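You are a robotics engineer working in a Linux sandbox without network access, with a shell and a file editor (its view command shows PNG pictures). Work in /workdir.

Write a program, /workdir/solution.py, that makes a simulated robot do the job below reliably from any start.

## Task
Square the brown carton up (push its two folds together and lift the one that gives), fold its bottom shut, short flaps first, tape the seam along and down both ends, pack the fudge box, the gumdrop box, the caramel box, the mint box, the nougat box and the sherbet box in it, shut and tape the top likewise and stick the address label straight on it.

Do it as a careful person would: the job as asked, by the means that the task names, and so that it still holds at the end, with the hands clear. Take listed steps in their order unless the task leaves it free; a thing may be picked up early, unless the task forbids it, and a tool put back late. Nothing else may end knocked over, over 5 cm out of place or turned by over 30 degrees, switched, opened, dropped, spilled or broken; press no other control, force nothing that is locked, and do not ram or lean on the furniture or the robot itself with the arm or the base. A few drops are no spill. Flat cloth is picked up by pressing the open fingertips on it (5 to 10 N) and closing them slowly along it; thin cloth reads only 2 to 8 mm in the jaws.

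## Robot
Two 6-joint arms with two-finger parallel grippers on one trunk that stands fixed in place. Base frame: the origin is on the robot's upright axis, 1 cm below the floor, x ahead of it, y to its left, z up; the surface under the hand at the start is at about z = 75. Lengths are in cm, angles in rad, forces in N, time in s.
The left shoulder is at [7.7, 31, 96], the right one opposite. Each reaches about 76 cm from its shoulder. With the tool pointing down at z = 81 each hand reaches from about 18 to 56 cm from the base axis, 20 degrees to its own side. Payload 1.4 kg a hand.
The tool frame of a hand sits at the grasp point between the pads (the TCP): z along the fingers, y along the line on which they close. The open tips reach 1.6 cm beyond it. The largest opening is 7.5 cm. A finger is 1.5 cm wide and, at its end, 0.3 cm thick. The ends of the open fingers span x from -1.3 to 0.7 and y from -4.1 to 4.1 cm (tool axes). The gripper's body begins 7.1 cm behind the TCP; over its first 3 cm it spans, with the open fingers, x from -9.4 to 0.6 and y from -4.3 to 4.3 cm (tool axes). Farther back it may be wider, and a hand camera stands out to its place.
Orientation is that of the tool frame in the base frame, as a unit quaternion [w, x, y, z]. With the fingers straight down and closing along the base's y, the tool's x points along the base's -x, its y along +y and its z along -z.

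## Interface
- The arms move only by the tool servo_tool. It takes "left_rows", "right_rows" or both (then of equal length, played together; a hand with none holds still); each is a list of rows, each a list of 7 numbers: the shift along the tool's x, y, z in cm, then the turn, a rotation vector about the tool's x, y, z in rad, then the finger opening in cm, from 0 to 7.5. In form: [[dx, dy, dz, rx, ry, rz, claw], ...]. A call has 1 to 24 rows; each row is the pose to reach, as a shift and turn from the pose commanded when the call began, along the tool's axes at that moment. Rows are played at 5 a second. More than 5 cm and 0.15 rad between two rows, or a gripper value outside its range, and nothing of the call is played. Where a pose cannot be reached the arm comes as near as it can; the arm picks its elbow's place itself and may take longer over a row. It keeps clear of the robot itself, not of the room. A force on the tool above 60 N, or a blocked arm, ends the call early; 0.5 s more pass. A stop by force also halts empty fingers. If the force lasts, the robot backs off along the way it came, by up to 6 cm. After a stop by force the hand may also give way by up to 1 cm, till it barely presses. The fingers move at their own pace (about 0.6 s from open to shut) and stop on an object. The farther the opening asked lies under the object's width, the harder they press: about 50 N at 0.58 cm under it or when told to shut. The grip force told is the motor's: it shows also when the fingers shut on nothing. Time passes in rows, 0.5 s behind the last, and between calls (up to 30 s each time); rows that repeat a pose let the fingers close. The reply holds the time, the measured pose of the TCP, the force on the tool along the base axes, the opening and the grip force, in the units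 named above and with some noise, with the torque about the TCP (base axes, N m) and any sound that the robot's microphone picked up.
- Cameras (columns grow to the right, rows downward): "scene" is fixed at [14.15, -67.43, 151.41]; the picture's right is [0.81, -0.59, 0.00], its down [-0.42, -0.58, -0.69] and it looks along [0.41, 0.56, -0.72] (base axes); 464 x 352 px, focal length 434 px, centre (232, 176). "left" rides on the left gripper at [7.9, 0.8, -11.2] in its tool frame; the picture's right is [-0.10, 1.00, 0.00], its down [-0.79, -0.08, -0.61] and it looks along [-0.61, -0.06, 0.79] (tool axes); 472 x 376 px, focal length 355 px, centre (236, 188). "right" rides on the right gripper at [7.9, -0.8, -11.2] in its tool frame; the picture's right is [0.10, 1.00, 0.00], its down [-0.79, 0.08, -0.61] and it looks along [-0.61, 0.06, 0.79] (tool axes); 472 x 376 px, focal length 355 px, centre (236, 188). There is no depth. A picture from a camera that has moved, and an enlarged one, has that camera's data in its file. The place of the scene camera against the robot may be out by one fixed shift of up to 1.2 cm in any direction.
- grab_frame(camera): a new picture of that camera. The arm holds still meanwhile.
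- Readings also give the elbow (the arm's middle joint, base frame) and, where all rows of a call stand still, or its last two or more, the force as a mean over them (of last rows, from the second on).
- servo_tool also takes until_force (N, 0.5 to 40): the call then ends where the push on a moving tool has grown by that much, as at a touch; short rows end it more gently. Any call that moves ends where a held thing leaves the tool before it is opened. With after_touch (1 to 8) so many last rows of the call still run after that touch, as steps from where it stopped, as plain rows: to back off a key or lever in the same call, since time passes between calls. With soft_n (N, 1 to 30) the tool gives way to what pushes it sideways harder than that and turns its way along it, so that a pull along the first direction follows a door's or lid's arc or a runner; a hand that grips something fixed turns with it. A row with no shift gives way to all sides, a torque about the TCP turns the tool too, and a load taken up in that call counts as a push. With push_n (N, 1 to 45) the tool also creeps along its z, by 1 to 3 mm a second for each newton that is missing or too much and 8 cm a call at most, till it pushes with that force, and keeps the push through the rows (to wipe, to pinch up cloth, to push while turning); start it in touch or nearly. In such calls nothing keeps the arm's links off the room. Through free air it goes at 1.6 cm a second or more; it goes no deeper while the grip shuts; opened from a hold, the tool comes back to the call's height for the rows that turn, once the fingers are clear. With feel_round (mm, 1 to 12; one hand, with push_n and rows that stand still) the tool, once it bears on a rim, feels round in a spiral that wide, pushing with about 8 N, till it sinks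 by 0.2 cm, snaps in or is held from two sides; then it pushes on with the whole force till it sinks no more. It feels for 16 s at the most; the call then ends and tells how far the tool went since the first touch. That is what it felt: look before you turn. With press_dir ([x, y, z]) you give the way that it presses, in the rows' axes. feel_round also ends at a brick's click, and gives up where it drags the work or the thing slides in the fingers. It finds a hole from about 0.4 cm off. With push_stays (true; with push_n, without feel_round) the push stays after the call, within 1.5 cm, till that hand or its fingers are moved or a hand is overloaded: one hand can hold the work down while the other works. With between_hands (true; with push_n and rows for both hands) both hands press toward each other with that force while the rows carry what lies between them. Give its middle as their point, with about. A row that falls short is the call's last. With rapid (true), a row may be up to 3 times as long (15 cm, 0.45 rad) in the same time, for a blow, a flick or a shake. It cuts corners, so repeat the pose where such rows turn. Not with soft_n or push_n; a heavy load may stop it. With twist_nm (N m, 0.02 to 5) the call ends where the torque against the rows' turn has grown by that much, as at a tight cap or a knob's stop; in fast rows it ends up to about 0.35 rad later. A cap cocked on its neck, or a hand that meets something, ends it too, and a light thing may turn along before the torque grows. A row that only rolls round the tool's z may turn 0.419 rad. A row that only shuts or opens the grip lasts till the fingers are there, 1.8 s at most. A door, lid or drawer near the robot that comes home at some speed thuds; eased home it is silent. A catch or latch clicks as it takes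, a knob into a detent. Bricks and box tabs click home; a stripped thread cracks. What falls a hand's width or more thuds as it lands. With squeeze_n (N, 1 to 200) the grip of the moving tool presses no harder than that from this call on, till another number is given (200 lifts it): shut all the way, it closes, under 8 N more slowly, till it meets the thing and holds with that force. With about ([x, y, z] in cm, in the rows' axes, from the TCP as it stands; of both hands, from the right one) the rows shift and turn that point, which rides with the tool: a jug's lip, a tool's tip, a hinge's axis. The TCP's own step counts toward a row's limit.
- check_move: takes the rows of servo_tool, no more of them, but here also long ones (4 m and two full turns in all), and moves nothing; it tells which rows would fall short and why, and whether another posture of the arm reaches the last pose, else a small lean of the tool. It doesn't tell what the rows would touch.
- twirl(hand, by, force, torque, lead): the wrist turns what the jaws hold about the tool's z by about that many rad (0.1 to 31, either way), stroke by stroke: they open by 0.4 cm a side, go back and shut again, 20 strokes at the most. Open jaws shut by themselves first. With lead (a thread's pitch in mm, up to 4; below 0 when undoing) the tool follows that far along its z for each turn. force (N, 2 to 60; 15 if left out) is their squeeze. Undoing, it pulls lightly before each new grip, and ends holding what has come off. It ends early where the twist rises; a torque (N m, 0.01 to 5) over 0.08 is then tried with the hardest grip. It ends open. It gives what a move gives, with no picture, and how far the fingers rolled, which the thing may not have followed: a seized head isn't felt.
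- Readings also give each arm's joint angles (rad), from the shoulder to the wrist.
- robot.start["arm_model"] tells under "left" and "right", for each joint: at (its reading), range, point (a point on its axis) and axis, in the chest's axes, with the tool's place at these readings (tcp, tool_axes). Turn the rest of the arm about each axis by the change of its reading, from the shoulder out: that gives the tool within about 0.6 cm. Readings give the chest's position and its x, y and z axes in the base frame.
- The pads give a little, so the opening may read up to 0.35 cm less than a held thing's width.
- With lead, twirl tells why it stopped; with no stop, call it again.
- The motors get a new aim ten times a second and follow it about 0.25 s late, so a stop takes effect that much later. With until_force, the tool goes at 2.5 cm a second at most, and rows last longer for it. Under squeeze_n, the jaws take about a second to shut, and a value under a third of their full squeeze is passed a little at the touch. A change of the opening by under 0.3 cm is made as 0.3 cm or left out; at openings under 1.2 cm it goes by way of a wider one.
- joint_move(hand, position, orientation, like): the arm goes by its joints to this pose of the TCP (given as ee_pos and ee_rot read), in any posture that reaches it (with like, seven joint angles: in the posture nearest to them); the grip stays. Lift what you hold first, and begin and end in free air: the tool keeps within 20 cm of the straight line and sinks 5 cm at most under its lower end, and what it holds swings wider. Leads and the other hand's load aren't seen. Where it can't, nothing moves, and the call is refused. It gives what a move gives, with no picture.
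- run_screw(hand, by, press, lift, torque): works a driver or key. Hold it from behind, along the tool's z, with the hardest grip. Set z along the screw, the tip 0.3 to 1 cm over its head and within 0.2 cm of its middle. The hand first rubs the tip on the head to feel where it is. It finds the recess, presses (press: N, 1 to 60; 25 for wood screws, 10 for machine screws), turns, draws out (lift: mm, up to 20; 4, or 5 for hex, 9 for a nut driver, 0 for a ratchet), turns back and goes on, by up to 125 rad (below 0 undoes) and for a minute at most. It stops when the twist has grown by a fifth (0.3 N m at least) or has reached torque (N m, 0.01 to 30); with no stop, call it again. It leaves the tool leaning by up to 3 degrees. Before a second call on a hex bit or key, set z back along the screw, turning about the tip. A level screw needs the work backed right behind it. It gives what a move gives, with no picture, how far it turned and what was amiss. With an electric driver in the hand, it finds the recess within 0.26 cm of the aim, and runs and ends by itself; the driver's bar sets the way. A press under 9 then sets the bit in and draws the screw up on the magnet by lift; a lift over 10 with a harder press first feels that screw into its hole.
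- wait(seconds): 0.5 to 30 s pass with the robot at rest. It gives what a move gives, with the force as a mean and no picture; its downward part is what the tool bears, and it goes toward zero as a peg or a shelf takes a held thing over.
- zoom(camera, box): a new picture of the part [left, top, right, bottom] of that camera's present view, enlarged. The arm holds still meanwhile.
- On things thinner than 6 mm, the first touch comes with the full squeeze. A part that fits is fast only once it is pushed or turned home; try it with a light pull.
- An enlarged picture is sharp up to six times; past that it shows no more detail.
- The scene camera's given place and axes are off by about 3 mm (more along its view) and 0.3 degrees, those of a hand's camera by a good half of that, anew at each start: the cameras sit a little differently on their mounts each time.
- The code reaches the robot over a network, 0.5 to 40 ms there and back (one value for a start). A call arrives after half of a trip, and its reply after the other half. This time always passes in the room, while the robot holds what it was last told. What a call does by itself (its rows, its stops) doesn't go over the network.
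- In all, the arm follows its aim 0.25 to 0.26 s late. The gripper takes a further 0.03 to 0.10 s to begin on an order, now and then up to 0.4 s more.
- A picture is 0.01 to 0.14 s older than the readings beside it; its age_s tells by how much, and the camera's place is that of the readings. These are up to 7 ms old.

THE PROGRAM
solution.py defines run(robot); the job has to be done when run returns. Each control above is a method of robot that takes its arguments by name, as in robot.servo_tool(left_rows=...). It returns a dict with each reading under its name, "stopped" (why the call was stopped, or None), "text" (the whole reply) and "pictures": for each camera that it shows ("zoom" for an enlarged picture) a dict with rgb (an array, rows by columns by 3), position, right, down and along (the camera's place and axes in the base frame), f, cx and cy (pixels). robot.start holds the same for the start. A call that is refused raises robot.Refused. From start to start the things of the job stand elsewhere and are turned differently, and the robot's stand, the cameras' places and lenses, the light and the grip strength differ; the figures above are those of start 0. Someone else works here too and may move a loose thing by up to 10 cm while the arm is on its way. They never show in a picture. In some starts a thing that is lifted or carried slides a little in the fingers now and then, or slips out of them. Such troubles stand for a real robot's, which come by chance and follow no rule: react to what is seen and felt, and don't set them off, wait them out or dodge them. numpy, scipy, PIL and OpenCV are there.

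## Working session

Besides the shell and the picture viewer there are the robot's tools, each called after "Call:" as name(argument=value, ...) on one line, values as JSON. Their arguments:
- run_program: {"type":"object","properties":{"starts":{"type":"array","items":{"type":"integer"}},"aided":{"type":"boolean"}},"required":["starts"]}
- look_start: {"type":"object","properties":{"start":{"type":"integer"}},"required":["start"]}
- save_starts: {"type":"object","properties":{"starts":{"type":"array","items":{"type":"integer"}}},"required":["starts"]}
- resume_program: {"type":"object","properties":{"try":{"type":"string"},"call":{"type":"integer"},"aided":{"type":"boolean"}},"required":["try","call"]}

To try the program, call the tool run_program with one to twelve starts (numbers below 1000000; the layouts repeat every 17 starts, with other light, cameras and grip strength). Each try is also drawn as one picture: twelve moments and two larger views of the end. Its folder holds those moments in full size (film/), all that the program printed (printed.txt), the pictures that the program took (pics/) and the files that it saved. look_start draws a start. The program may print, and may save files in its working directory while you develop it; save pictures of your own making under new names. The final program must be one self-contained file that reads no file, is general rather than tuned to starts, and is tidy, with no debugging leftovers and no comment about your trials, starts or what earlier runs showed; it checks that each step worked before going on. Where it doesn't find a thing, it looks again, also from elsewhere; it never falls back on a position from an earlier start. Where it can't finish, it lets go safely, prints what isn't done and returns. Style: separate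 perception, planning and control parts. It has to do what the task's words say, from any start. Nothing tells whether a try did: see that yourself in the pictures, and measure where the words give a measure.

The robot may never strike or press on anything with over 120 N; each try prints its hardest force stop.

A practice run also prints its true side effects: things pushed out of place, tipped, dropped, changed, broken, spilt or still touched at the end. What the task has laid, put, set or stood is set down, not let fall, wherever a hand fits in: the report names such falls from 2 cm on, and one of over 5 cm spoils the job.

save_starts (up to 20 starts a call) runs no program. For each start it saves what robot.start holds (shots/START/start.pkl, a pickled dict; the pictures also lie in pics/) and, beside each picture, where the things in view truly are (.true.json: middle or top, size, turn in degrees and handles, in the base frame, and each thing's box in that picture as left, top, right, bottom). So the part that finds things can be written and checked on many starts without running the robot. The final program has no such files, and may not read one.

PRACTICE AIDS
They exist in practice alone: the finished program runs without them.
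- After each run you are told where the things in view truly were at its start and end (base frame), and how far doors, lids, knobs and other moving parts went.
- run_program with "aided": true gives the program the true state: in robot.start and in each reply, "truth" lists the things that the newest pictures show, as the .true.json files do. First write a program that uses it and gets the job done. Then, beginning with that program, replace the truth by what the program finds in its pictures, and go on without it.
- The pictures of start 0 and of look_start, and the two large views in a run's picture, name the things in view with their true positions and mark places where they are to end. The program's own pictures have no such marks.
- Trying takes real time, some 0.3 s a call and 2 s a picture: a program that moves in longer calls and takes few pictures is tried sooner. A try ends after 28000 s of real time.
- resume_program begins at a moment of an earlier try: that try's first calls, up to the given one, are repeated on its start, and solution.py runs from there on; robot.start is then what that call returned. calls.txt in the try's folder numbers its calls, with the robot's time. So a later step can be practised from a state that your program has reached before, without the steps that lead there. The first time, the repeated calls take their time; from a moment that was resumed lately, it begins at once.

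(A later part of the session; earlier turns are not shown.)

```bash
cd /workdir && sed -n 1,420p src/j_job.py
```

```text
# =============================================================================================
# The job
# =============================================================================================

class Worker:
    """What all steps share: the workplace, the hands and eyes, and ways to try a thing again."""

    def __init__(self, robot):
        self.place = Workplace()
        self.hands = Hands(robot)
        self.eyes = Eyes(self.hands, self.place)
        self.spot = self.packing_spot = self.top_spot = None

    def room(self, *without):
        return room_of(self.place, *without)

    def room_for(self, hand, *without):
        """The room with the other arm in it, if that has to stay where it is."""
        other = OTHER[hand]
        return replace(self.room(*without), balls=self.hands.balls(other) if self.hands.busy(other) else ())

    def give_way(self, hand, tools):
        """Take an idle hand out of the way of the other one's poses."""
        hands = self.hands
        if not hands.busy(hand) and Room(0, balls=hands.balls(hand)).apart(*hands.arm[OTHER[hand]].swept(tools)).min() < 6:
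            hands.travel(hand, ASIDE[hand], self.room())

    def until(self, done, act, look=lambda: None, tries=3):
        """Act and look until the check is met; after trouble, let go and begin again from what is then seen."""
        trouble = None
        for _ in range(tries):
            if done():
                return
            try:
                act()
            except Trouble as caught:
                trouble = caught
                print(f'Trying again: {trouble}')
                self.let_go()
            look()
        if not done():
            raise trouble or Trouble('it did not work in several tries')

    def shape(self, done, act, tries=3, **spread):
        """The same for work on the carton; `spread` tells which of its measures may turn out otherwise."""
        seen = [self.place.carton]
        self.until(lambda: done(self.place.carton), act,
                   lambda: seen.append(self.eyes.look_at_carton(or_else=seen[-1:], **spread)), tries)

    def persist(self, act):
        """The same for an action that checks itself; gives its result."""
        results = []
        self.until(lambda: results, lambda: results.append(act()))
        return results[0]

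    def let_go(self, which=HANDS):
        """Stop pushing, open the fingers and draw the hands back. A hand that still carries something keeps it."""
        hands = self.hands
        for hand in which:
            if hands.load[hand] is None:
                with contextlib.suppress(Trouble):
                    hands.move(**{hand: hands.tool(hand)})
                    if hands.opening(hand) > 0.1 or hands.pinching[hand]:
                        hands.grip(**{hand: min(OPEN, hands.opening(hand) + 3)})
                    hands.draw_back(hand, 6, UP - 2 * hands.tool(hand)[:3, 2])
                hands.pinching[hand] = hands.holding_down[hand] = False

    def hold_down(self, hand, tool, force, gap, height):
        """Come down from the height, and keep pressing at this pose."""
        hands = self.hands
        hands.grip(**{hand: gap})
        hands.travel(hand, shift(z=height) @ tool, self.room())
        hands.move(**{hand: shift(z=height - 0.5) @ tool})
        tool = pose(place_of(tool - hands.tool(hand)) * [1, 1, 0]) @ tool
        hands.holding_down[hand] = True
        hands.move(**{hand: [hands.pressing(hand, shift(z=part * height) @ tool, -share * force * UP)
                             for part, share in ((0.5, 0), (0, 0.4), (0, 1))]}, step=1)

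    def lift_off(self, hand, height):
        """Stop holding something down."""
        hands, tool = self.hands, self.hands.tool(hand)
        if hands.holding_down[hand]:
            hands.move(**{hand: tool}, step=2)
            hands.draw_back(hand, height, UP - 0.4 * tool[:3, 2])
            hands.holding_down[hand] = False

    def survey(self):
        self.eyes.survey()
        self.spot, self.top_spot = (plan_closing_spot(self.hands.arm, self.place, upright) for upright in (False, True))
        self.packing_spot = plan_packing_spot(self.hands.arm, self.place)

    def clear_hands(self):
        for hand in HANDS:
            self.hands.travel(hand, REST[hand], self.room())


class BoxHandler(Worker):
    """Moves the boxes of sweets."""
    SQUEEZE = 5         # the boxes are of thin card

    def room_round(self, box):
        """The light carton gets a wide berth, as a mere brush would shift it or bend a flap."""
        carton = self.place.carton
        return self.room(box, carton).plus(carton.blocks(), spare=0 if carton.lying else 1.8)

    def take_box(self, name, hand, pick, neat):
        hands, box = self.hands, self.place.boxes[name]
        hands.travel(OTHER[hand], REST[OTHER[hand]], self.room())
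        hands.grip(**{hand: OPEN})
        hands.travel(hand, shift(z=5) @ pick, self.room())
        hands.move(**{hand: shift(z=3.5) @ pick})
        lag = place_of(shift(z=3.5) @ pick - hands.tool(hand))
        if not self.eyes.still_there(hand, box, lambda view: like_box(view, name, box.place)):
            raise Trouble(f'the {name} box has been moved')
        hands.move(**{hand: pose(lag) @ pick}, step=1.2)
        hands.grip(self.SQUEEZE, **{hand: 0})
        hands.move(**{hand: shift(z=5) @ pick}, step=1.2)
        if not -1 < hands.opening(hand) - box.size[1] < (0.8 if neat else 1.6):
            hands.move(**{hand: pick}, step=1.2)
            raise Trouble(f'the {name} box is not well in the hand')

    @contextlib.contextmanager
    def carrying_box(self, name, hand, pick, load, neat):
        """After trouble on the way the box is put back or, if it has slipped out, expected under the hand."""
        hands, box = self.hands, self.place.boxes[name]
        self.take_box(name, hand, pick, neat)
        hands.load[hand] = load
        try:
            yield
        except Trouble:
            with contextlib.suppress(Trouble):
                if hands.holds(hand):
                    hands.travel(hand, shift(z=5) @ pick, self.room(box), step=3)
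                    hands.move(**{hand: pick}, step=1.2)
            x, y, _ = place_of(hands.tool(hand))
            self.place.boxes[name] = replace(box, x=x, y=y, table=self.place.table)
            raise
        finally:
            hands.load[hand] = None

    def move_box(self, name, hand, goals, merits):
        hands, place, box = self.hands, self.place, self.place.boxes[name]
        room = self.room_round(box)
        index, pick, put = plan_transfer(hands.arm[hand], box, goals, merits, room, room, OPEN, neat=False)
        with self.carrying_box(name, hand, pick, box_load(box, inverse(put) @ goals[index]), neat=False):
            hands.travel(hand, shift(z=5) @ put, self.room(box), step=3)
            hands.move(**{hand: put}, step=1.2)
            if place_of(hands.tool(hand) - put)[2] > 1.6:
                raise Trouble(f'something lies where the {name} box is to go')
        place.boxes[name] = replace(box.moved_to(goals[index]), table=goals[index][2, 3])
        hands.grip(**{hand: OPEN})
        hands.move(**{hand: shift(z=5) @ put})

    def shove_box(self, name, hand, goal, tools, press=0.):
        """With the shut fingertip, which presses down from its second pose to its third."""
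        hands, (hover, first, last, *away) = self.hands, tools
        hands.travel(OTHER[hand], REST[OTHER[hand]], self.room())
        hands.grip(**{hand: 0})
        hands.travel(hand, hover, self.room())
        self.place.boxes[name] = goal
        pull = press / 2 * unit(place_of(last - first))
        aims = [hands.pressing(hand, tool, force) for tool, force in ((first, -press * UP), (last, pull - press * UP))]
        hands.move(**{hand: [first, *aims, last, *away]}, step=0.8)

    def fetch_box(self, name, busy):
        """Bring a box to where the left hand reaches it well or, failing that, a stage nearer."""
        arms, place, box = self.hands.arm, self.place, self.eyes.look_at_box(name)
        with contextlib.suppress(NoWay):
            return self.move_box(name, 'left', *free_spots(arms['left'], box, place, busy, self.packing_room(box)))
        with contextlib.suppress(NoWay):
            return self.shove_box(name, 'left', *plan_drag(arms['left'], box, place), press=7)
        if place.carton.lying and box.table < place.table + CARD:
            with contextlib.suppress(NoWay):
                return self.move_box(name, 'right', *handover_spots(box, place.carton))
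        with contextlib.suppress(NoWay):
            return self.shove_box(name, 'left', *plan_nudge(arms['left'], box, place))
        return self.shove_box(name, 'right', *plan_nudge(arms['right'], box, place))

    def packing_room(self, box):
        """The room in which the box will be picked up for packing."""
        return self.room(box, self.place.carton).plus(self.packing_spot.blocks(), spare=3.5)

    def lies_well(self, name, busy):
        box = self.place.boxes[name]
        (_, pitch, _), _, comfort = rate_picks(self.hands.arm['left'], box, self.packing_room(box), neat=False)
        return distance_to([box], busy).min() > 0 and box.table < self.place.table + CARD and (comfort[np.abs(pitch) < 50] > 0.05).any()

    def gather_boxes(self):
        """Take the boxes off the ground that the carton will need, and bring them within the left hand's reach."""
        place, goal = self.place, plan_squaring_spot(self.place, self.spot)
        ways = [place.carton.moved_to(blend(place.carton.frame, goal.frame, part)) for part in (0, 0.3, 0.6, 1)]
        busy = busy_ground(*((way, (-21, 21), (-14.5, 14.5)) for way in ways[1:]), *((way, (-25, -21), (-5, 3)) for way in ways),
                           (goal, (-25, 5), (-16, 16)), (self.spot, (-21, 19), (-14, 14)),
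                           (plan_rolling_spot(place, self.spot), (-14, 14), (-26, 11)), self.packing_area())
        for name in 2 * sorted(BOXES, key=lambda name: norm(place.boxes[name].place - place_of(self.hands.arm['left'].base))):
            self.until(lambda: self.lies_well(name, busy), lambda: self.fetch_box(name, busy), self.eyes.check_boxes, tries=6)

    def packing_area(self):
        return self.packing_spot, (-20, 19), (-14, 11)


class Packer(BoxHandler):
    """Puts the boxes into the carton with the left hand."""

    def plan_packing(self, box, packed):
        """The hand leans toward the middle, as the open fingers are wider than the box."""
        arm, carton = self.hands.arm['left'], self.place.carton
        release, panels = box.size[1] + 0.8, carton.blocks()[:8]
        tilt, turn, closer = grid([-6, -3, 0, 3, 6, 9, 12], [0, 180], [0, 0.35, 0.7] if packed.x < 3 else [0])
        goals = (carton.frame @ packed.frame @ shift(closer, 0, 0.3 + 0.07 * np.abs(tilt))
                 @ rot_x(7 * np.sign(packed.y)) @ rot_y(tilt) @ rot_z(turn))
        room, entrance = (self.room(box, carton).plus(panels[::2], spare=0.2).plus(panels[1::2], spare=vec(0, spare, 0.3))
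                          for spare in ((0.7, 1) if packed.x < 3 else (2, 2)))
        index, pick, put = plan_transfer(arm, box, goals, -0.006 * np.abs(tilt) - 0.15 * closer,
                                         self.room_round(box), room, release, neat=True)
        load = box_load(box, inverse(put) @ goals[index])
        return pick, load, plan_entry(arm, carton, put, max(1.8, 4.4 - packed.table), entrance, release), put

    def pack_box(self, name):
        hands, place = self.hands, self.place
        box = self.eyes.look_at_box(name)
        packed = packing_place(place.carton, box)
        try:
            pick, load, entry, put = self.plan_packing(box, packed)
        except NoWay:
            self.fetch_box(name, busy_ground(self.packing_area()))
            return
        with self.carrying_box(name, 'left', pick, load, neat=True):
            hands.travel('left', entry[0], self.room(box), step=3)
            hands.move(left=entry[1:], step=1.5)
            put = pose(place_of(entry[-1] - hands.tool('left')) * [1, 1, 0.5]) @ put
            hands.move(left=put, step=0.8)
        place.boxes[name] = replace(box.moved_to(place.carton.frame @ packed.frame), table=place.table + packed.table)
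        hands.grip(left=hands.opening('left') + 1)
        hands.move(left=[shift(z=2) @ put, *entry[-2::-1]], step=2)

    def pack(self, name):
        place = self.place
        self.until(lambda: place.carton.holds(place.boxes[name]), lambda: self.pack_box(name), tries=6)
        box = place.boxes.pop(name)
        place.carton = replace(place.carton, contents=(*place.carton.contents, packing_place(place.carton, box)))
        self.eyes.look_at_carton(['left'], x=1, y=1, yaw=3)


class GunHandler(Worker):
    """Takes up the tape gun and lays it down."""
    grasp = gun_home = gun_rest = None

    def bearing_gun(self, gun_pose, force=np.zeros(3)):
        """The pose to aim at so that the sagging arm has the gun here and pushes with its roller."""
        in_tool = inverse(self.grasp)
        return self.hands.arm['right'].exerting(gun_pose @ self.grasp, (Gun.WEIGHT * UP, apply(in_tool, Gun.WEIGHT_AT)),
                                                (force, apply(in_tool, Gun.ROLLER)))

    def take_gun(self, hanging, goal):
        hands = self.hands
        hands.grip(right=OPEN)
        gun = self.eyes.look_at_gun()
        if hanging and not gun.is_near(goal, 3, 8):
            self.move_gun(goal)
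            gun = self.eyes.look_at_gun()
        self.grasp = HANGING_GRASP if hanging else plan_gun_grasp(hands.arm['right'], self.room(gun), gun, goal)
        pick = gun.own_frame @ self.grasp
        hands.travel('right', shift(z=8) @ pick, self.room())
        hands.move(right=shift(z=5) @ pick)
        if not self.eyes.still_there('right', gun, like_gun):
            raise Trouble('the tape gun has been moved')
        hands.move(right=pose(place_of(shift(z=5) @ pick - hands.tool('right'))) @ pick, step=1.5)
        hands.grip(right=0)
        if not 1.4 < hands.opening('right') < 2.8:
            raise Trouble('the tape gun is not well in the hand')
        hands.move(right=[self.bearing_gun(shift(z=up) @ gun.own_frame) for up in (1, 10)], step=1)
        hands.load['right'], self.place.gun = gun_load(self.grasp), None

    def lay_gun(self, gun):
        hands = self.hands
        hands.travel('right', self.bearing_gun(shift(z=10) @ gun.own_frame), self.room(), step=3)
        hands.move(right=[self.bearing_gun(shift(z=1) @ gun.own_frame), gun.own_frame @ self.grasp], step=1)
        hands.grip(right=6)
        hands.load['right'], self.place.gun = None, gun
        hands.move(right=shift(z=9) @ gun.own_frame @ self.grasp)

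    @contextlib.contextmanager
    def carrying_gun(self, hanging, goal):
        """Take up the gun, and lay it at the goal afterwards, also after trouble."""
        hands = self.hands
        self.persist(lambda: self.take_gun(hanging, goal))
        try:
            yield
            self.lay_gun(goal)
        except Trouble:
            self.let_go(['left'])
            if hands.load['right'] is not None and hands.holds('right'):
                hands.draw_back('right', 8, UP)
                self.lay_gun(goal)
            elif not self.place.gun:
                hands.load['right'], self.place.gun = None, goal.moved_to(hands.tool('right') @ inverse(self.grasp))
            raise

    def move_gun(self, goal):
        with self.carrying_gun(False, goal):
            pass

    def ready_gun(self):
        """Turn the gun aside so that it can be gripped for taping."""
        self.gun_home = self.eyes.look_at_gun()
        self.gun_rest = plan_gun_rest(self.hands.arm['right'], self.place, self.spot)
        self.persist(lambda: self.move_gun(self.gun_rest))

    def return_gun(self):
        self.persist(lambda: self.move_gun(self.gun_home))


class Erector(BoxHandler):
    """Squares the carton, stands it up and turns it over."""

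    def squeeze_folds(self, carton, pitches, force, corner=0.):
        """Aims for both hands that push the two folds toward each other."""
        tools = {'left': fold_touch(carton, 'left', pitches['left'], corner, -0.5),
                 'right': fold_touch(carton, 'right', pitches['right'], corner, -0.5 - 2.5 * ramp(corner, 25, 90))}
        way = unit(place_of(tools['right'] - tools['left']))
        forces = {'left': force * carton.way(1, 0, 0) - 2 * UP, 'right': -force * way}
        return {hand: self.hands.pressing(hand, tools[hand], forces[hand]) for hand in HANDS}

    def fold_pitch(self, hand, corners):
        carton = self.place.carton
        return plan_fold_pitch(self.hands.arm[hand], lambda pitch: [fold_touch(carton, hand, pitch, corner, up, 1.5)
                                                                    for corner in corners for up in (4, 0.5)], self.room(carton), 0)

    def slide_flat(self, goal):
        """Between two pads, which grip the card where the fingers' outsides would slip."""
        hands, carton = self.hands, self.place.carton
        ways = [carton.moved_to(blend(carton.frame, goal.frame, part)) for part in np.linspace(0, 1, 6)]
        stations = [(carton, 4, 1.5), (carton, -0.3, 1.5), *((way, -0.3) for way in ways), (goal, 0, 1.5), (goal, 4, 1.5)]
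        paths, aims, pull = {}, {}, 2 * unit(goal.place - carton.place)
        for hand in HANDS:
            pitch = plan_fold_pitch(hands.arm[hand], lambda pitch: [fold_clasp(way, hand, pitch, up, 1.5) for way in (carton, goal)
                                                                    for up in (4, 0.5)], self.room(carton), OPEN, 0)
            paths[hand] = [fold_clasp(way, hand, pitch, *offsets) for way, *offsets in stations]
            forces = [-3 * UP, carton.way(-6 * SIDE[hand], 0, -3), *(way.way(-7 * SIDE[hand], 0, -1.5) + pull for way in ways[1:])]
            aims[hand] = [hands.pressing(hand, tool, force) for tool, force in zip(paths[hand][1:], forces)]
        hands.grip(left=OPEN, right=OPEN)
        for hand in HANDS:
            hands.travel(hand, paths[hand][0], self.room())
        hands.move(**{hand: aims[hand][0] for hand in HANDS}, step=1.2)
        hands.move(**{hand: aims[hand][1] for hand in HANDS}, step=0.8)
        hands.move(**{hand: aims[hand][2:] for hand in HANDS}, step=0.8)
        self.place.carton = ways[-1]
        hands.move(**{hand: paths[hand][-2:] for hand in HANDS}, step=1.2)

    def unfold(self):
        """Push the folds together, lift the right one as it gives, and lead it up until the walls stand."""
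        hands, carton = self.hands, self.place.carton
        corner = carton.corner if carton.corner > 8 else 0
        pitches = {hand: self.fold_pitch(hand, (corner, 45, 90)) for hand in HANDS}
        hands.grip(left=0, right=0)
        for hand in HANDS:
            hands.travel(hand, fold_touch(carton, hand, pitches[hand], corner, 4, 1.5), self.room())
        hands.move(**{hand: fold_touch(carton, hand, pitches[hand], corner, -0.5, 1.5) for hand in HANDS}, step=1.2)
        hands.move(**self.squeeze_folds(carton, pitches, 4 if corner else 8, corner), step=1)
        if not corner:
            corner, spans = 32, []
            for force in range(8, 42, 3):
                hands.move(**self.squeeze_folds(carton, pitches, force, corner), step=1)
                spans.append(norm(hands.fingertip('left') - hands.fingertip('right')) + 0.06 * force)
                if spans[-1] < min(spans[0] - 0.6, carton.length + carton.width + 1):
                    break
        aims = [self.squeeze_folds(carton, pitches, 4, now) for now in np.linspace(corner + 3, 94, 7)]
        hands.move(**{hand: [aim[hand] for aim in aims] for hand in HANDS}, step=1.2)
        hands.wait(4)
        hands.move(right=[self.squeeze_folds(carton, pitches, 0, now)['right'] for now in (85, 70, 55)], step=1.2)
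        self.place.carton = carton.opened_to(50)
        hands.draw_back('left', 5)
        hands.draw_back('right', 5, carton.way(1, 0, 1))

    def overbend(self):
        """Lean the walls so far over that they spring back to square.

        The left hand keeps the carton from sliding until the right one can do so by pressing down on it.
        """
        hands, carton = self.hands, self.place.carton
        stations = [(carton.corner, 3, STRADDLE_GAP, 3), *((corner, 1.6, STRADDLE_GAP) for corner in np.linspace(carton.corner, 104, 4)),
                    (104, 0, STRADDLE_GAP), *((corner, 0, OPEN) for corner in (104, 114, 124, 136)), (88, 3, OPEN, 3)]
        pitch = plan_fold_pitch(hands.arm['right'], lambda pitch: [fold_straddle(carton, pitch, *station) for station in stations],
                                self.room(carton), OPEN, 5)
        hover, *tools, clear = (fold_straddle(carton, pitch, *station) for station in stations)
        rising, leaning, pitch = tools[:5], tools[5:], self.fold_pitch('left', [104])
        hands.grip(left=0, right=STRADDLE_GAP)
        hands.travel('left', fold_touch(carton, 'left', pitch, 104, 3, 2.5), self.room())
        hands.move(left=[fold_touch(carton, 'left', pitch, 104, up, 0.3) for up in (1, -0.7)], step=1.2)
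        hands.travel('right', hover, self.room())
        self.place.carton = carton.opened_to(104)
        for tool, press in zip(rising, (0, 0, 0, 0, 10)):
            hands.insist(right=hands.pressing('right', tool, carton.way(-3, 0, -press)), step=1)
        hands.gap['right'] = OPEN
        hands.insist(right=hands.pressing('right', leaning[0], carton.way(-1, 0, -12)), step=1)
        hands.draw_back('left', 8, carton.way(-1, 0, 0.7))
        hands.travel('left', ASIDE['left'], self.room())
        hands.move(right=[hands.pressing('right', tool, carton.way(-1, 0, -press)) for tool, press in zip(leaning[1:], (12, 11, 10))],
                   step=0.8)
        hands.wait(7)
        hands.move(right=[*leaning[:0:-1], clear], step=1.2)
        self.place.carton = carton.opened_to(90)

    def square_up(self):
        goal = plan_squaring_spot(self.place, self.spot)
        self.eyes.look_at_carton(x=3, y=3)
        self.shape(lambda carton: carton.is_near(goal, 2.5, 7), lambda: self.slide_flat(goal), 4, x=3, y=3)
        self.shape(lambda carton: carton.corner > 28, self.unfold, corner=15, y=3)
        self.shape(lambda carton: carton.corner > 84, self.overbend, corner=10, y=3)

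    def take_flap(self, hand, tools):
        """Begin a planned pinch; gives the poses that remain."""
        hands = self.hands
        self.give_way(OTHER[hand], tools)
        hands.grip(**{hand: PINCH_GAP})
        hands.travel(hand, tools[0], self.room())
        hands.move(**{hand: tools[1]}, step=1.5)
        hands.pinch(hand)
        return tools[2:]
```

```bash
cd /workdir && sed -n 420,840p src/j_job.py
```

```text
        return tools[2:]

    def tip_upright(self, goal):
        """Take the upper flap that faces the robot, and roll the carton onto its far end."""
        hands, carton = self.hands, self.place.carton
        states = standing_up(carton, goal, 30)
        _, first, *tools, clear = plan_pinch(hands.arm['left'], 'F', states, self.room(carton), 0.03)
        hands.travel('right', ASIDE['right'], self.room())
        hands.grip(left=6)
        bent, straight = (place_of(state.flap_frame('F') @ shift(z=carton.flap - 1.5)) for state in (states[0][1], carton))
        astride = pose(straight - bent) @ first
        hovers = pose(carton.way(*grid([0, 3, -3], [-5, -4, -3], 0))) @ astride
        hands.travel('left', hovers[np.minimum(hands.arm['left'].solve(hovers)[1], 0.05).argmax()], self.room())
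        hands.move(left=[astride, first @ shift(y=2 * np.sign(first[2, 1]))], step=1)
        hands.gap['left'] = 2
        hands.move(left=first, step=0.7)
        hands.pinch('left')
        hands.move(left=tools, step=0.7, turn=0.05)
        self.place.carton = replace(carton.moved_to(goal.frame), lying=False)
        hands.unpinch('left', clear)

    def stand_bottom_up(self):
        self.shape(lambda carton: not carton.lying, lambda: self.tip_upright(self.spot), x=3, y=3, yaw=8, corner=6, F=8)

    def stand_on_bottom(self):
        self.shape(lambda carton: not carton.lying, lambda: self.tip_upright(self.packing_spot), x=2, y=2, yaw=6, F=8, N=4)

    def take_between_tips(self, plan, goal, squeeze):
        """Set both fingertips on the carton; gives each hand's planned poses from there on, and the aims that squeeze at them."""
        hands, carton = self.hands, self.place.carton
        paths = {hand: plan(hands.arm[hand], hand, carton, goal, self.room(carton), squeeze) for hand in HANDS}
        ways = unit(apply(paths['right'], FINGERTIP) - apply(paths['left'], FINGERTIP))
        aims = {hand: [hands.pressing(hand, tool, -squeeze * SIDE[hand] * way) for tool, way in zip(paths[hand], ways)][1:-1]
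                for hand in HANDS}
        hands.grip(left=0, right=0)
        self.give_way('left', paths['right'][:1])
        for hand in ('right', 'left'):
            hands.travel(hand, paths[hand][0], self.room())
        hands.move(**{hand: paths[hand][1] for hand in HANDS}, step=0.7)
        return {hand: paths[hand][1:] for hand in HANDS}, aims

    def slide_standing(self, goal):
        """Between two fingertips, which at the end make up for what they have lagged."""
        hands, carton = self.hands, self.place.carton
        paths, aims = self.take_between_tips(plan_slide, goal, 6)
        targets = {hand: goal.point(apply(inverse(carton.frame), hands.fingertip(hand))[0], -SIDE[hand] * (goal.width / 2 + CARD), 0)
                   for hand in HANDS}
        hands.move(**aims, step=0.7)
        lags = {hand: pose((targets[hand] - hands.fingertip(hand)) * [1, 1, 0]) for hand in HANDS}
        self.place.carton = carton.moved_to(goal.frame)
        hands.move(**{hand: lags[hand] @ aims[hand][-1] for hand in HANDS}, step=0.7)
        hands.move(**{hand: lags[hand] @ paths[hand][-2:] for hand in HANDS}, step=0.7)

    def set_on_spot(self, spot):
        leeway = iter(((2, 3), (2.5, 4), (3.5, 5), (5, 8)))
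        self.shape(lambda carton: carton.is_near(spot, *next(leeway)), lambda: self.slide_standing(spot), x=2, y=2, yaw=5)

    def roll_over(self):
        """A quarter turn between two fingertips."""
        self.set_on_spot(self.spot)
        goal = plan_rolling_spot(self.place, self.spot)
        paths, aims = self.take_between_tips(plan_roll, goal, 8)
        self.hands.move(**{hand: aims[hand][0] for hand in HANDS}, step=0.7)
        self.hands.move(**{hand: aims[hand][1:] for hand in HANDS}, step=0.7)
        self.place.carton = replace(goal, corner=self.place.carton.corner)
        self.hands.move(**{hand: paths[hand][-2:] for hand in HANDS}, step=0.7)

    def lay_on_side(self):
        self.shape(lambda carton: carton.lying, self.roll_over, x=3, y=3, yaw=6)


class Folder(Erector):
    """Folds the flaps of the standing carton's upper end."""
    CREASE = 50         # a fresh crease is too stiff for a push; pinched and bent this far, it gives
    CREASED = 15        # it then stays bent by more than this
    FOLDED = 45         # and by more than this once it has been pressed shut
    OVERBEND = 152      # from this far in, a flap springs back to about shut

    def plan_crease(self, hand, name, carton, room, angle=CREASE):
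        """Take the flap where it is, bring the carton into the given state, bend the flap and ease it back."""
        states = folding(carton, name, angle)
        return plan_pinch(self.hands.arm[hand], name, [(np.eye(4), self.place.carton), *states, states[-2]], room)

    def crease(self, hand, name, carton=None, angle=CREASE):
        hands, carton = self.hands, carton or self.place.carton
        *tools, back, clear = self.take_flap(hand, self.plan_crease(hand, name, carton, self.room_for(hand, self.place.carton), angle))
        self.place.carton = replace(carton, **{name: sprung_back(angle)})
        hands.move(**{hand: [hands.pressing(hand, tool, -3 * UP) for tool in tools]}, step=1, turn=0.07)
        hands.wait(3)
        hands.move(**{hand: back}, step=1)
        hands.unpinch(hand, clear)

    def flare(self, name, limit):
        """Bend a flap outward, unless its angle is under the limit."""
        self.shape(lambda carton: getattr(carton, name) < limit, lambda: self.crease('left', name, angle=1.5 * limit - 24), **{name: 6})

    def spread_flaps(self):
        """The left one makes room for the hand's camera."""
        for name, limit in (('N', 1), ('F', 1), ('L', -7)):
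            self.flare(name, limit)

    def crease_short_flap(self, name, act):
        """A long flap that leans in would jam it. After a failure, one that seems upright is flared as well."""
        limits = iter((2, -4, -4))

        def attempt():
            limit = next(limits)
            self.flare('N', limit)
            self.flare('F', limit)
            act()

        self.shape(lambda carton: getattr(carton, name) > self.CREASED, attempt, **{name: 15})

    def crease_and_square(self):
        """The left hand holds a long flap, so that the right one can pull the walls square as it begins on its flap."""
        carton, arms = self.place.carton, self.hands.arm
        square = carton.opened_to(90)
        room = self.room(carton)
        room = replace(room, balls=arms['right'].swept(self.plan_crease('right', 'R', square, room), PINCH_GAP))
        clear, = self.take_flap('left', plan_pinch(arms['left'], 'F', [(np.eye(4), carton)], room))
        self.crease('right', 'R', square)
        self.hands.unpinch('left', clear)

    def plan_push(self, hand, name, states, rooms, across):
        """The poses of a push on a short flap, and the aims that give it the force needed."""
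        tools = plan_flap_push(self.hands.arm[hand], hand, name, states, rooms, across)
        return tools, np.array([self.hands.pressing(hand, tool, force * state.flap_frame(name)[:3, 1])
                                for tool, force, state in zip(tools, (0, 1, 3, 3, 3, 3, 3.5), states)])

    def push_short_flaps(self, left, right, across=0., last_room=None):
        """Both at once, so that the carton stays put; gives the aims of each hand, which stays at the last."""
        hands, carton = self.hands, self.place.carton
        angles = np.minimum(np.linspace(min(carton.L, carton.R, 70) + 18, left, 6)[:, None], (left, right))
        states, room = [carton] + [replace(carton, L=now[0], R=now[1]) for now in angles], self.room(carton)
        tools, left_aims = self.plan_push('left', 'L', states, [room] * len(states), 0)
        rooms = [replace(room, balls=hands.arm['left'].swept(tool)) for tool in tools]
        if last_room:
            rooms[-1] = replace(last_room, balls=tuple(map(np.concatenate, zip(rooms[-1].balls, last_room.balls))))
        aims = {'left': left_aims, 'right': self.plan_push('right', 'R', states, rooms, across)[1]}
        hands.grip(left=0, right=0)
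        self.give_way('left', aims['right'][:1])
        for hand in ('right', 'left'):
            hands.travel(hand, aims[hand][0], self.room())
        hands.move(**{hand: aims[hand][1:] for hand in HANDS}, step=1, turn=0.1)
        hands.wait(6)
        return aims

    def shut_short_flaps(self):
        aims = self.push_short_flaps(self.OVERBEND, self.OVERBEND)
        self.hands.move(**{hand: aims[hand][-2::-1] for hand in HANDS}, step=1.5)
        self.place.carton = replace(self.place.carton, corner=90, L=90, R=90)

    def fold_short_bottom_flaps(self):
        self.crease_short_flap('R', self.crease_and_square)
        self.crease_short_flap('L', lambda: self.crease('right', 'L'))
        self.shape(lambda carton: min(carton.L, carton.R) > 80, self.shut_short_flaps, L=12, R=12)

    def shut_and_hold_short_flaps(self):
        """The boxes keep the right flap from being pushed far in, so the right hand stays on it."""
        hands, shut = self.hands, replace(self.place.carton, L=90, R=94)
        if hands.holding_down['right']:
            self.lift_off('right', 11)
            self.place.carton = replace(self.place.carton, R=sprung_back(shut.R))
        arm, room = hands.arm['left'], self.room(self.place.carton)
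        to_come = [*plan_pinch(arm, 'F', folding(shut, 'F', self.CREASE), room),
                   *plan_flap_press(arm, replace(shut, F=sprung_back(self.CREASE)), 'F', room)]
        aims = self.push_short_flaps(self.OVERBEND, shut.R, -3.8, replace(room, balls=arm.swept(to_come, PINCH_GAP)))
        hands.move(left=aims['left'][-2::-1], step=1.5)
        self.place.carton = shut
        if hands.fingertip('right')[2] > shut.table + shut.top + 2:
            raise Trouble('the right flap does not go down')
        hands.holding_down['right'] = True

    def fold_short_top_flaps(self):
        self.set_on_spot(self.top_spot)
        for name in 'RL':
            self.crease_short_flap(name, lambda: self.crease('right', name))
        self.shape(lambda carton: carton.L > 75 and self.hands.holding_down['right'], self.shut_and_hold_short_flaps, L=12, R=12)

    def press_flap(self, name):
        """The fingertip grips, so it can press nearly plumb and does not push the carton away."""
        hands, carton = self.hands, self.place.carton
        hover, *tools, clear = plan_flap_press(hands.arm['left'], carton, name, self.room_for('left', carton))
        self.give_way('right', tools)
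        hands.grip(left=0)
        hands.travel('left', hover, self.room())
        forces = vec(0, [0, 0.5, 2.5, 2.5, 1.5, 0.5], [0, 0, -5, -7, -8, -10]) @ carton.hinge(name)[:3, :3].T
        hands.move(left=[hands.pressing('left', tool, force) for tool, force in zip(tools, forces)], step=0.8)
        hands.wait(6)
        hands.move(left=[*tools[:-4:-1], clear], step=1.2)
        self.place.carton = replace(carton, **{name: sprung_back(90)})

    def crease_long_flap(self, name, spot):
        """As far as the hand can go; the pinch also draws the carton to the spot."""
        for angle in range(78, self.CREASE, -4):
            with contextlib.suppress(NoWay):
                return self.crease('left', name, self.place.carton.moved_to(spot.frame), angle)
        return self.crease('left', name, self.place.carton.moved_to(spot.frame))

    def fold_far_flap(self, spot):
        self.shape(lambda carton: carton.F > self.CREASED, lambda: self.crease_long_flap('F', spot), F=12)
        self.shape(lambda carton: carton.F > self.FOLDED, lambda: self.press_flap('F'), F=12)

    def hold_far_flap(self):
        """The right hand keeps the carton from sliding while the left one works on the near flap."""
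        hands, shut = self.hands, replace(self.place.carton, F=90)
        if hands.holding_down['right']:
            return
        arm, room = hands.arm['left'], self.room(self.place.carton)
        to_come = list(plan_flap_press(arm, replace(shut, N=max(shut.N, sprung_back(self.CREASE))), 'N', room))
        if shut.N < self.CREASED:
            to_come += list(plan_pinch(arm, 'N', folding(shut, 'N', self.CREASE), room))
        hold = plan_far_hold(hands.arm['right'], shut, replace(room, balls=arm.swept(to_come, PINCH_GAP)))
        self.give_way('left', from_above(hold, 7))
        self.hold_down('right', hold, 15, 0, 7)
        self.place.carton = shut

    def fold_near_flap(self):
        def held(act, *arguments):
            self.hold_far_flap()
            act('N', *arguments)

        self.shape(lambda carton: carton.N > self.CREASED, lambda: held(self.crease_long_flap, self.place.carton), N=12, F=12)
        self.shape(lambda carton: carton.N > self.FOLDED, lambda: held(self.press_flap), N=12, F=12)
        if self.hands.holding_down['right']:
            self.lift_off('right', 8)
            self.place.carton = replace(self.place.carton, F=sprung_back(90))

    def fold_long_bottom_flaps(self):
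        self.fold_far_flap(self.spot)
        self.fold_near_flap()
        self.set_on_spot(self.spot)

    def fold_long_top_flaps(self):
        self.fold_far_flap(self.place.carton)
        self.lift_off('right', 11)
        self.fold_near_flap()
        self.set_on_spot(self.top_spot)


class Taper(GunHandler):
    """Runs one strip of tape up the right end, along the seam and down the left end."""
    PRESS = 12.5

    def roller(self):
        """The roller's place in the carton's frame, with heights counted from the shut flaps."""
        carton = self.place.carton
        return apply(inverse(carton.frame) @ self.hands.tool('right') @ inverse(self.grasp), Gun.ROLLER) - carton.top * UP

    def roller_aim(self, along, up, dip, push=0., press=0.):
        carton = self.place.carton
        return self.bearing_gun(pose(carton.way(*self.trim)) @ gun_on_seam(carton, along, carton.top + up, dip),
                                carton.way(push, 0, -press))

    def roll(self, *stations):
        """Lead the roller through the stations, then learn how far it has strayed from the seam."""
        self.hands.move(right=[self.roller_aim(*station) for station in stations], step=1, turn=0.08)
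        self.trim[1] -= 0.5 * np.clip(self.roller()[1], -0.6, 0.6)

    def gun_room(self, stations):
        """The room for the left hand while the gun goes through the stations."""
        carton = self.place.carton
        tools = [self.roller_aim(*station[:count]) for station in stations for count in (3, 5)]
        return replace(self.room(carton), balls=self.hands.arm['right'].swept(tools, 2.2, self.hands.load['right']))

    def tape_first_half(self):
        hands, carton, radius = self.hands, self.place.carton, Gun.ROLLER_RADIUS
        wall = carton.end + radius
        hold = plan_seam_hold(hands.arm['left'], carton, self.gun_room([(wall, radius, FIRST_DIP), (2, radius, FIRST_DIP)]))
        self.hold_down('left', hold, 16, OPEN, 7)
        self.place.carton = carton = replace(carton, N=90, F=90)
        self.roll((wall + 2, -TAB, FIRST_DIP))
        self.trim[2] = -0.7 * np.clip(self.roller()[2] + TAB, -1.5, 1.5)
        self.roll((wall + 1, -TAB, FIRST_DIP))
        self.roll((wall, -TAB, FIRST_DIP), (wall, -TAB, FIRST_DIP, -5.5))
        self.roll((wall, 1 - TAB, FIRST_DIP, -5.5, -1), (wall, -0.5, FIRST_DIP, -5.5, -1))
        edge = self.roller()[0] - radius
        self.roll((wall, -0.5, FIRST_DIP, -2.5, -1), (wall, radius, FIRST_DIP, -2.5, -1))
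        for up, push in ((0.3, -3), (0.6, -3.3), (1, -3.6), (1.6, -4)):
            if self.roller()[0] > edge + 0.1:
                self.roll((wall, radius + up, FIRST_DIP, push, -1))
        if self.roller()[0] > edge + 0.3:
            raise Trouble('the roller does not get over the edge')
        along = min(self.roller()[0], edge - 0.4)
        self.roll((along, radius, FIRST_DIP, -0.7, self.PRESS))
        for along in np.linspace(along, 2, 3)[1:]:
            self.roll((along, radius, FIRST_DIP, -1.3, self.PRESS))
        self.lift_off('left', 4)

    def tape_second_half(self):
        hands, carton, radius = self.hands, self.place.carton, Gun.ROLLER_RADIUS
        wall = carton.end + radius
        stations = [(along, radius, dip) for along, dip in np.linspace((2, FIRST_DIP), (0.6 - carton.end, LAST_DIP), 5)]
        room = self.gun_room(stations + [(-wall, -TAB, LAST_DIP)]).plus(carton.blocks())
        hold = plan_hold(hands.arm['left'], carton.point(-8, 6.8, carton.top), room, 18, 4, least=-0.4)
        self.hold_down('left', hold, 18, 0, 4)
        for station, press in zip(stations[1:], np.linspace(self.PRESS, 9.5, 4)):
            self.roll((*station, -1, press))
        along, _, top = self.roller() - radius * UP
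        self.roll((along, radius, LAST_DIP), (-wall - 0.5, radius, LAST_DIP))
        self.roll((-wall - 0.5, top - 1.7, LAST_DIP))
        self.roll((-wall, top - 1.7, LAST_DIP, 5.5, 0.5))
        self.roll((-wall, top + 1 - TAB, LAST_DIP + 1, 5.5, 1))
        self.roll((-wall, top - TAB, 55, 5.5, 0.5))
        self.roll((-wall, top - TAB, 55), (-wall - 3, top - TAB, 55))
        self.roll((-wall - 4, 7, 70))
        self.lift_off('left', 4)

    def lay_strip(self):
        hands, self.trim = self.hands, np.zeros(3)
        hands.travel('left', ASIDE['left'], self.room())
        with self.carrying_gun(True, self.gun_rest):
            hands.travel('right', self.roller_aim(self.place.carton.end + 6, -TAB, FIRST_DIP), self.room(), step=3)
            self.tape_first_half()
            self.tape_second_half()
            hands.travel('left', ASIDE['left'], self.room())

    def tape(self):
        self.shape(lambda carton: min(carton.N, carton.F) > 80 and self.eyes.look_at_tape(), self.lay_strip, N=14, F=14)


class Labeller(Worker):
    """Sticks the label on the carton's top. Its glue takes only where it is pressed."""
    RUB = 7

    def take_label(self, pick):
        hands, label = self.hands, self.place.label
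        hands.grip(right=4)
        hands.travel('right', pose(label.way(-4.5, 0, 0)) @ pick, self.room())
        if not self.eyes.still_there('right', label, lambda view: like_paper(view, label)):
            raise Trouble('the label has been moved')
        hands.move(right=pick, step=1)
        hands.pinch('right')
        hands.move(right=peeling(label, pick, [2, 4, 6, 9.5]), step=0.6)

    def lay_label(self, goal, put):
        """Unroll it from its far end, again if it comes to lie askew; gives it as it lies, and the pinch."""
        hands, heights = self.hands, [8.5, 6.2, 5, 4, 3, 2, 1]
        self.give_way('left', [put])
        hands.travel('right', peeling(goal, put, heights[0] + 2), self.room().plus(self.place.carton.blocks(), spare=5), step=3)
        for tries_left in (2, 1, 0):
            hands.move(right=peeling(goal, put, heights), step=0.6)
            label = self.eyes.look_at_laid_label(replace(goal, bent=18))
            if label.is_near(goal, 1, 2.5) or not tries_left:
                return replace(label, bent=0), put
            hands.move(right=peeling(goal, put, heights[::-1]), step=0.6)
            put = goal.frame @ inverse(label.frame) @ put

    def stick_label(self):
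        hands = self.hands
        self.eyes.look_at_carton()
        self.eyes.look_at_label()
        goal, pick, put, pin = plan_labelling(hands.arm, self.place)
        self.take_label(pick)
        label, put = self.lay_label(goal, put)
        pin = fingertip_at(label.point(LABEL_PIN, 0, label.height), pin)
        self.hold_down('left', pin, 8, 0, 4)
        hands.gap['right'], hands.pinching['right'] = 1.4, False
        hands.move(right=pose(label.way([0, 0, 0, -2, -4, -4], 0, [1.3, 1.5, 1.5, 1.8, 2.5, 6])) @ put, step=0.5)
        self.lift_off('left', 4)
        return label

    def rub_label_on(self, label):
        """Stroke it with the left fingertip, away from where it already sticks and from its middle line outward."""
        hands = self.hands
        self.clear_hands()
        label = self.eyes.look_at_laid_label(label)
        corners = label.face @ pose(rectangle(label.LENGTH + 1, label.WIDTH - 1))
        tool = plan_touch(hands.arm['left'], corners, self.room(), -self.RUB * UP, tip_glide)[0]
        hands.travel('left', fingertip_at(label.point(LABEL_PIN, 0, label.height + 4), tool), self.room())
        for across in (0, 1.5, -1.5, 3, -3):
            tools = fingertip_at(label.point([5, 5, 5, -6, -6], [0, 0, across, across, across], label.height), tool)
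            above = shift(z=1.8) @ tools
            hands.move(left=[above[0], *hands.pressing('left', tools, -self.RUB * UP), above[-1]], step=0.9)
        hands.draw_back('left', 4, UP)

    def label(self):
        label = self.persist(self.stick_label)
        self.persist(lambda: self.rub_label_on(label))
        if abs(wrap(self.eyes.look_at_laid_label(label).yaw - self.eyes.look_at_carton().yaw, 180)) > 6:
            raise Trouble('the label is askew')


class Job(Folder, Packer, Taper, Labeller):

    def steps(self):
        return [('look over the table', self.survey),
                ('lay the tape gun ready', self.ready_gun),
                ('make room for the carton', self.gather_boxes),
                ('square the carton up', self.square_up),
                ('stand it bottom up', self.stand_bottom_up),
                ('fold the short bottom flaps', self.fold_short_bottom_flaps),
                ('fold the long bottom flaps', self.fold_long_bottom_flaps),
                ('tape the bottom', self.tape),
                ('lay the carton on its side', self.lay_on_side),
                ('stand it on its bottom', self.stand_on_bottom),
                ('spread the top flaps', self.spread_flaps),
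                *((f'pack the {name} box', lambda name=name: self.pack(name)) for name in BOXES),
                ('fold the short top flaps', self.fold_short_top_flaps),
                ('fold the long top flaps', self.fold_long_top_flaps),
                ('tape the top', self.tape),
                ('stick the label on', self.label),
                ('put the tape gun back', self.return_gun),
                ('take the hands clear', self.clear_hands)]


def run(robot):
    job = Job(robot)
    steps = job.steps()
    for index, (_, step) in enumerate(steps):
        try:
            step()
        except Trouble as trouble:
            job.let_go()
            print(f'Stopped, as {trouble}. Not done: ' + '; '.join(what for what, _ in steps[index:]))
            return
    print('The carton is packed, taped and labelled.')
```

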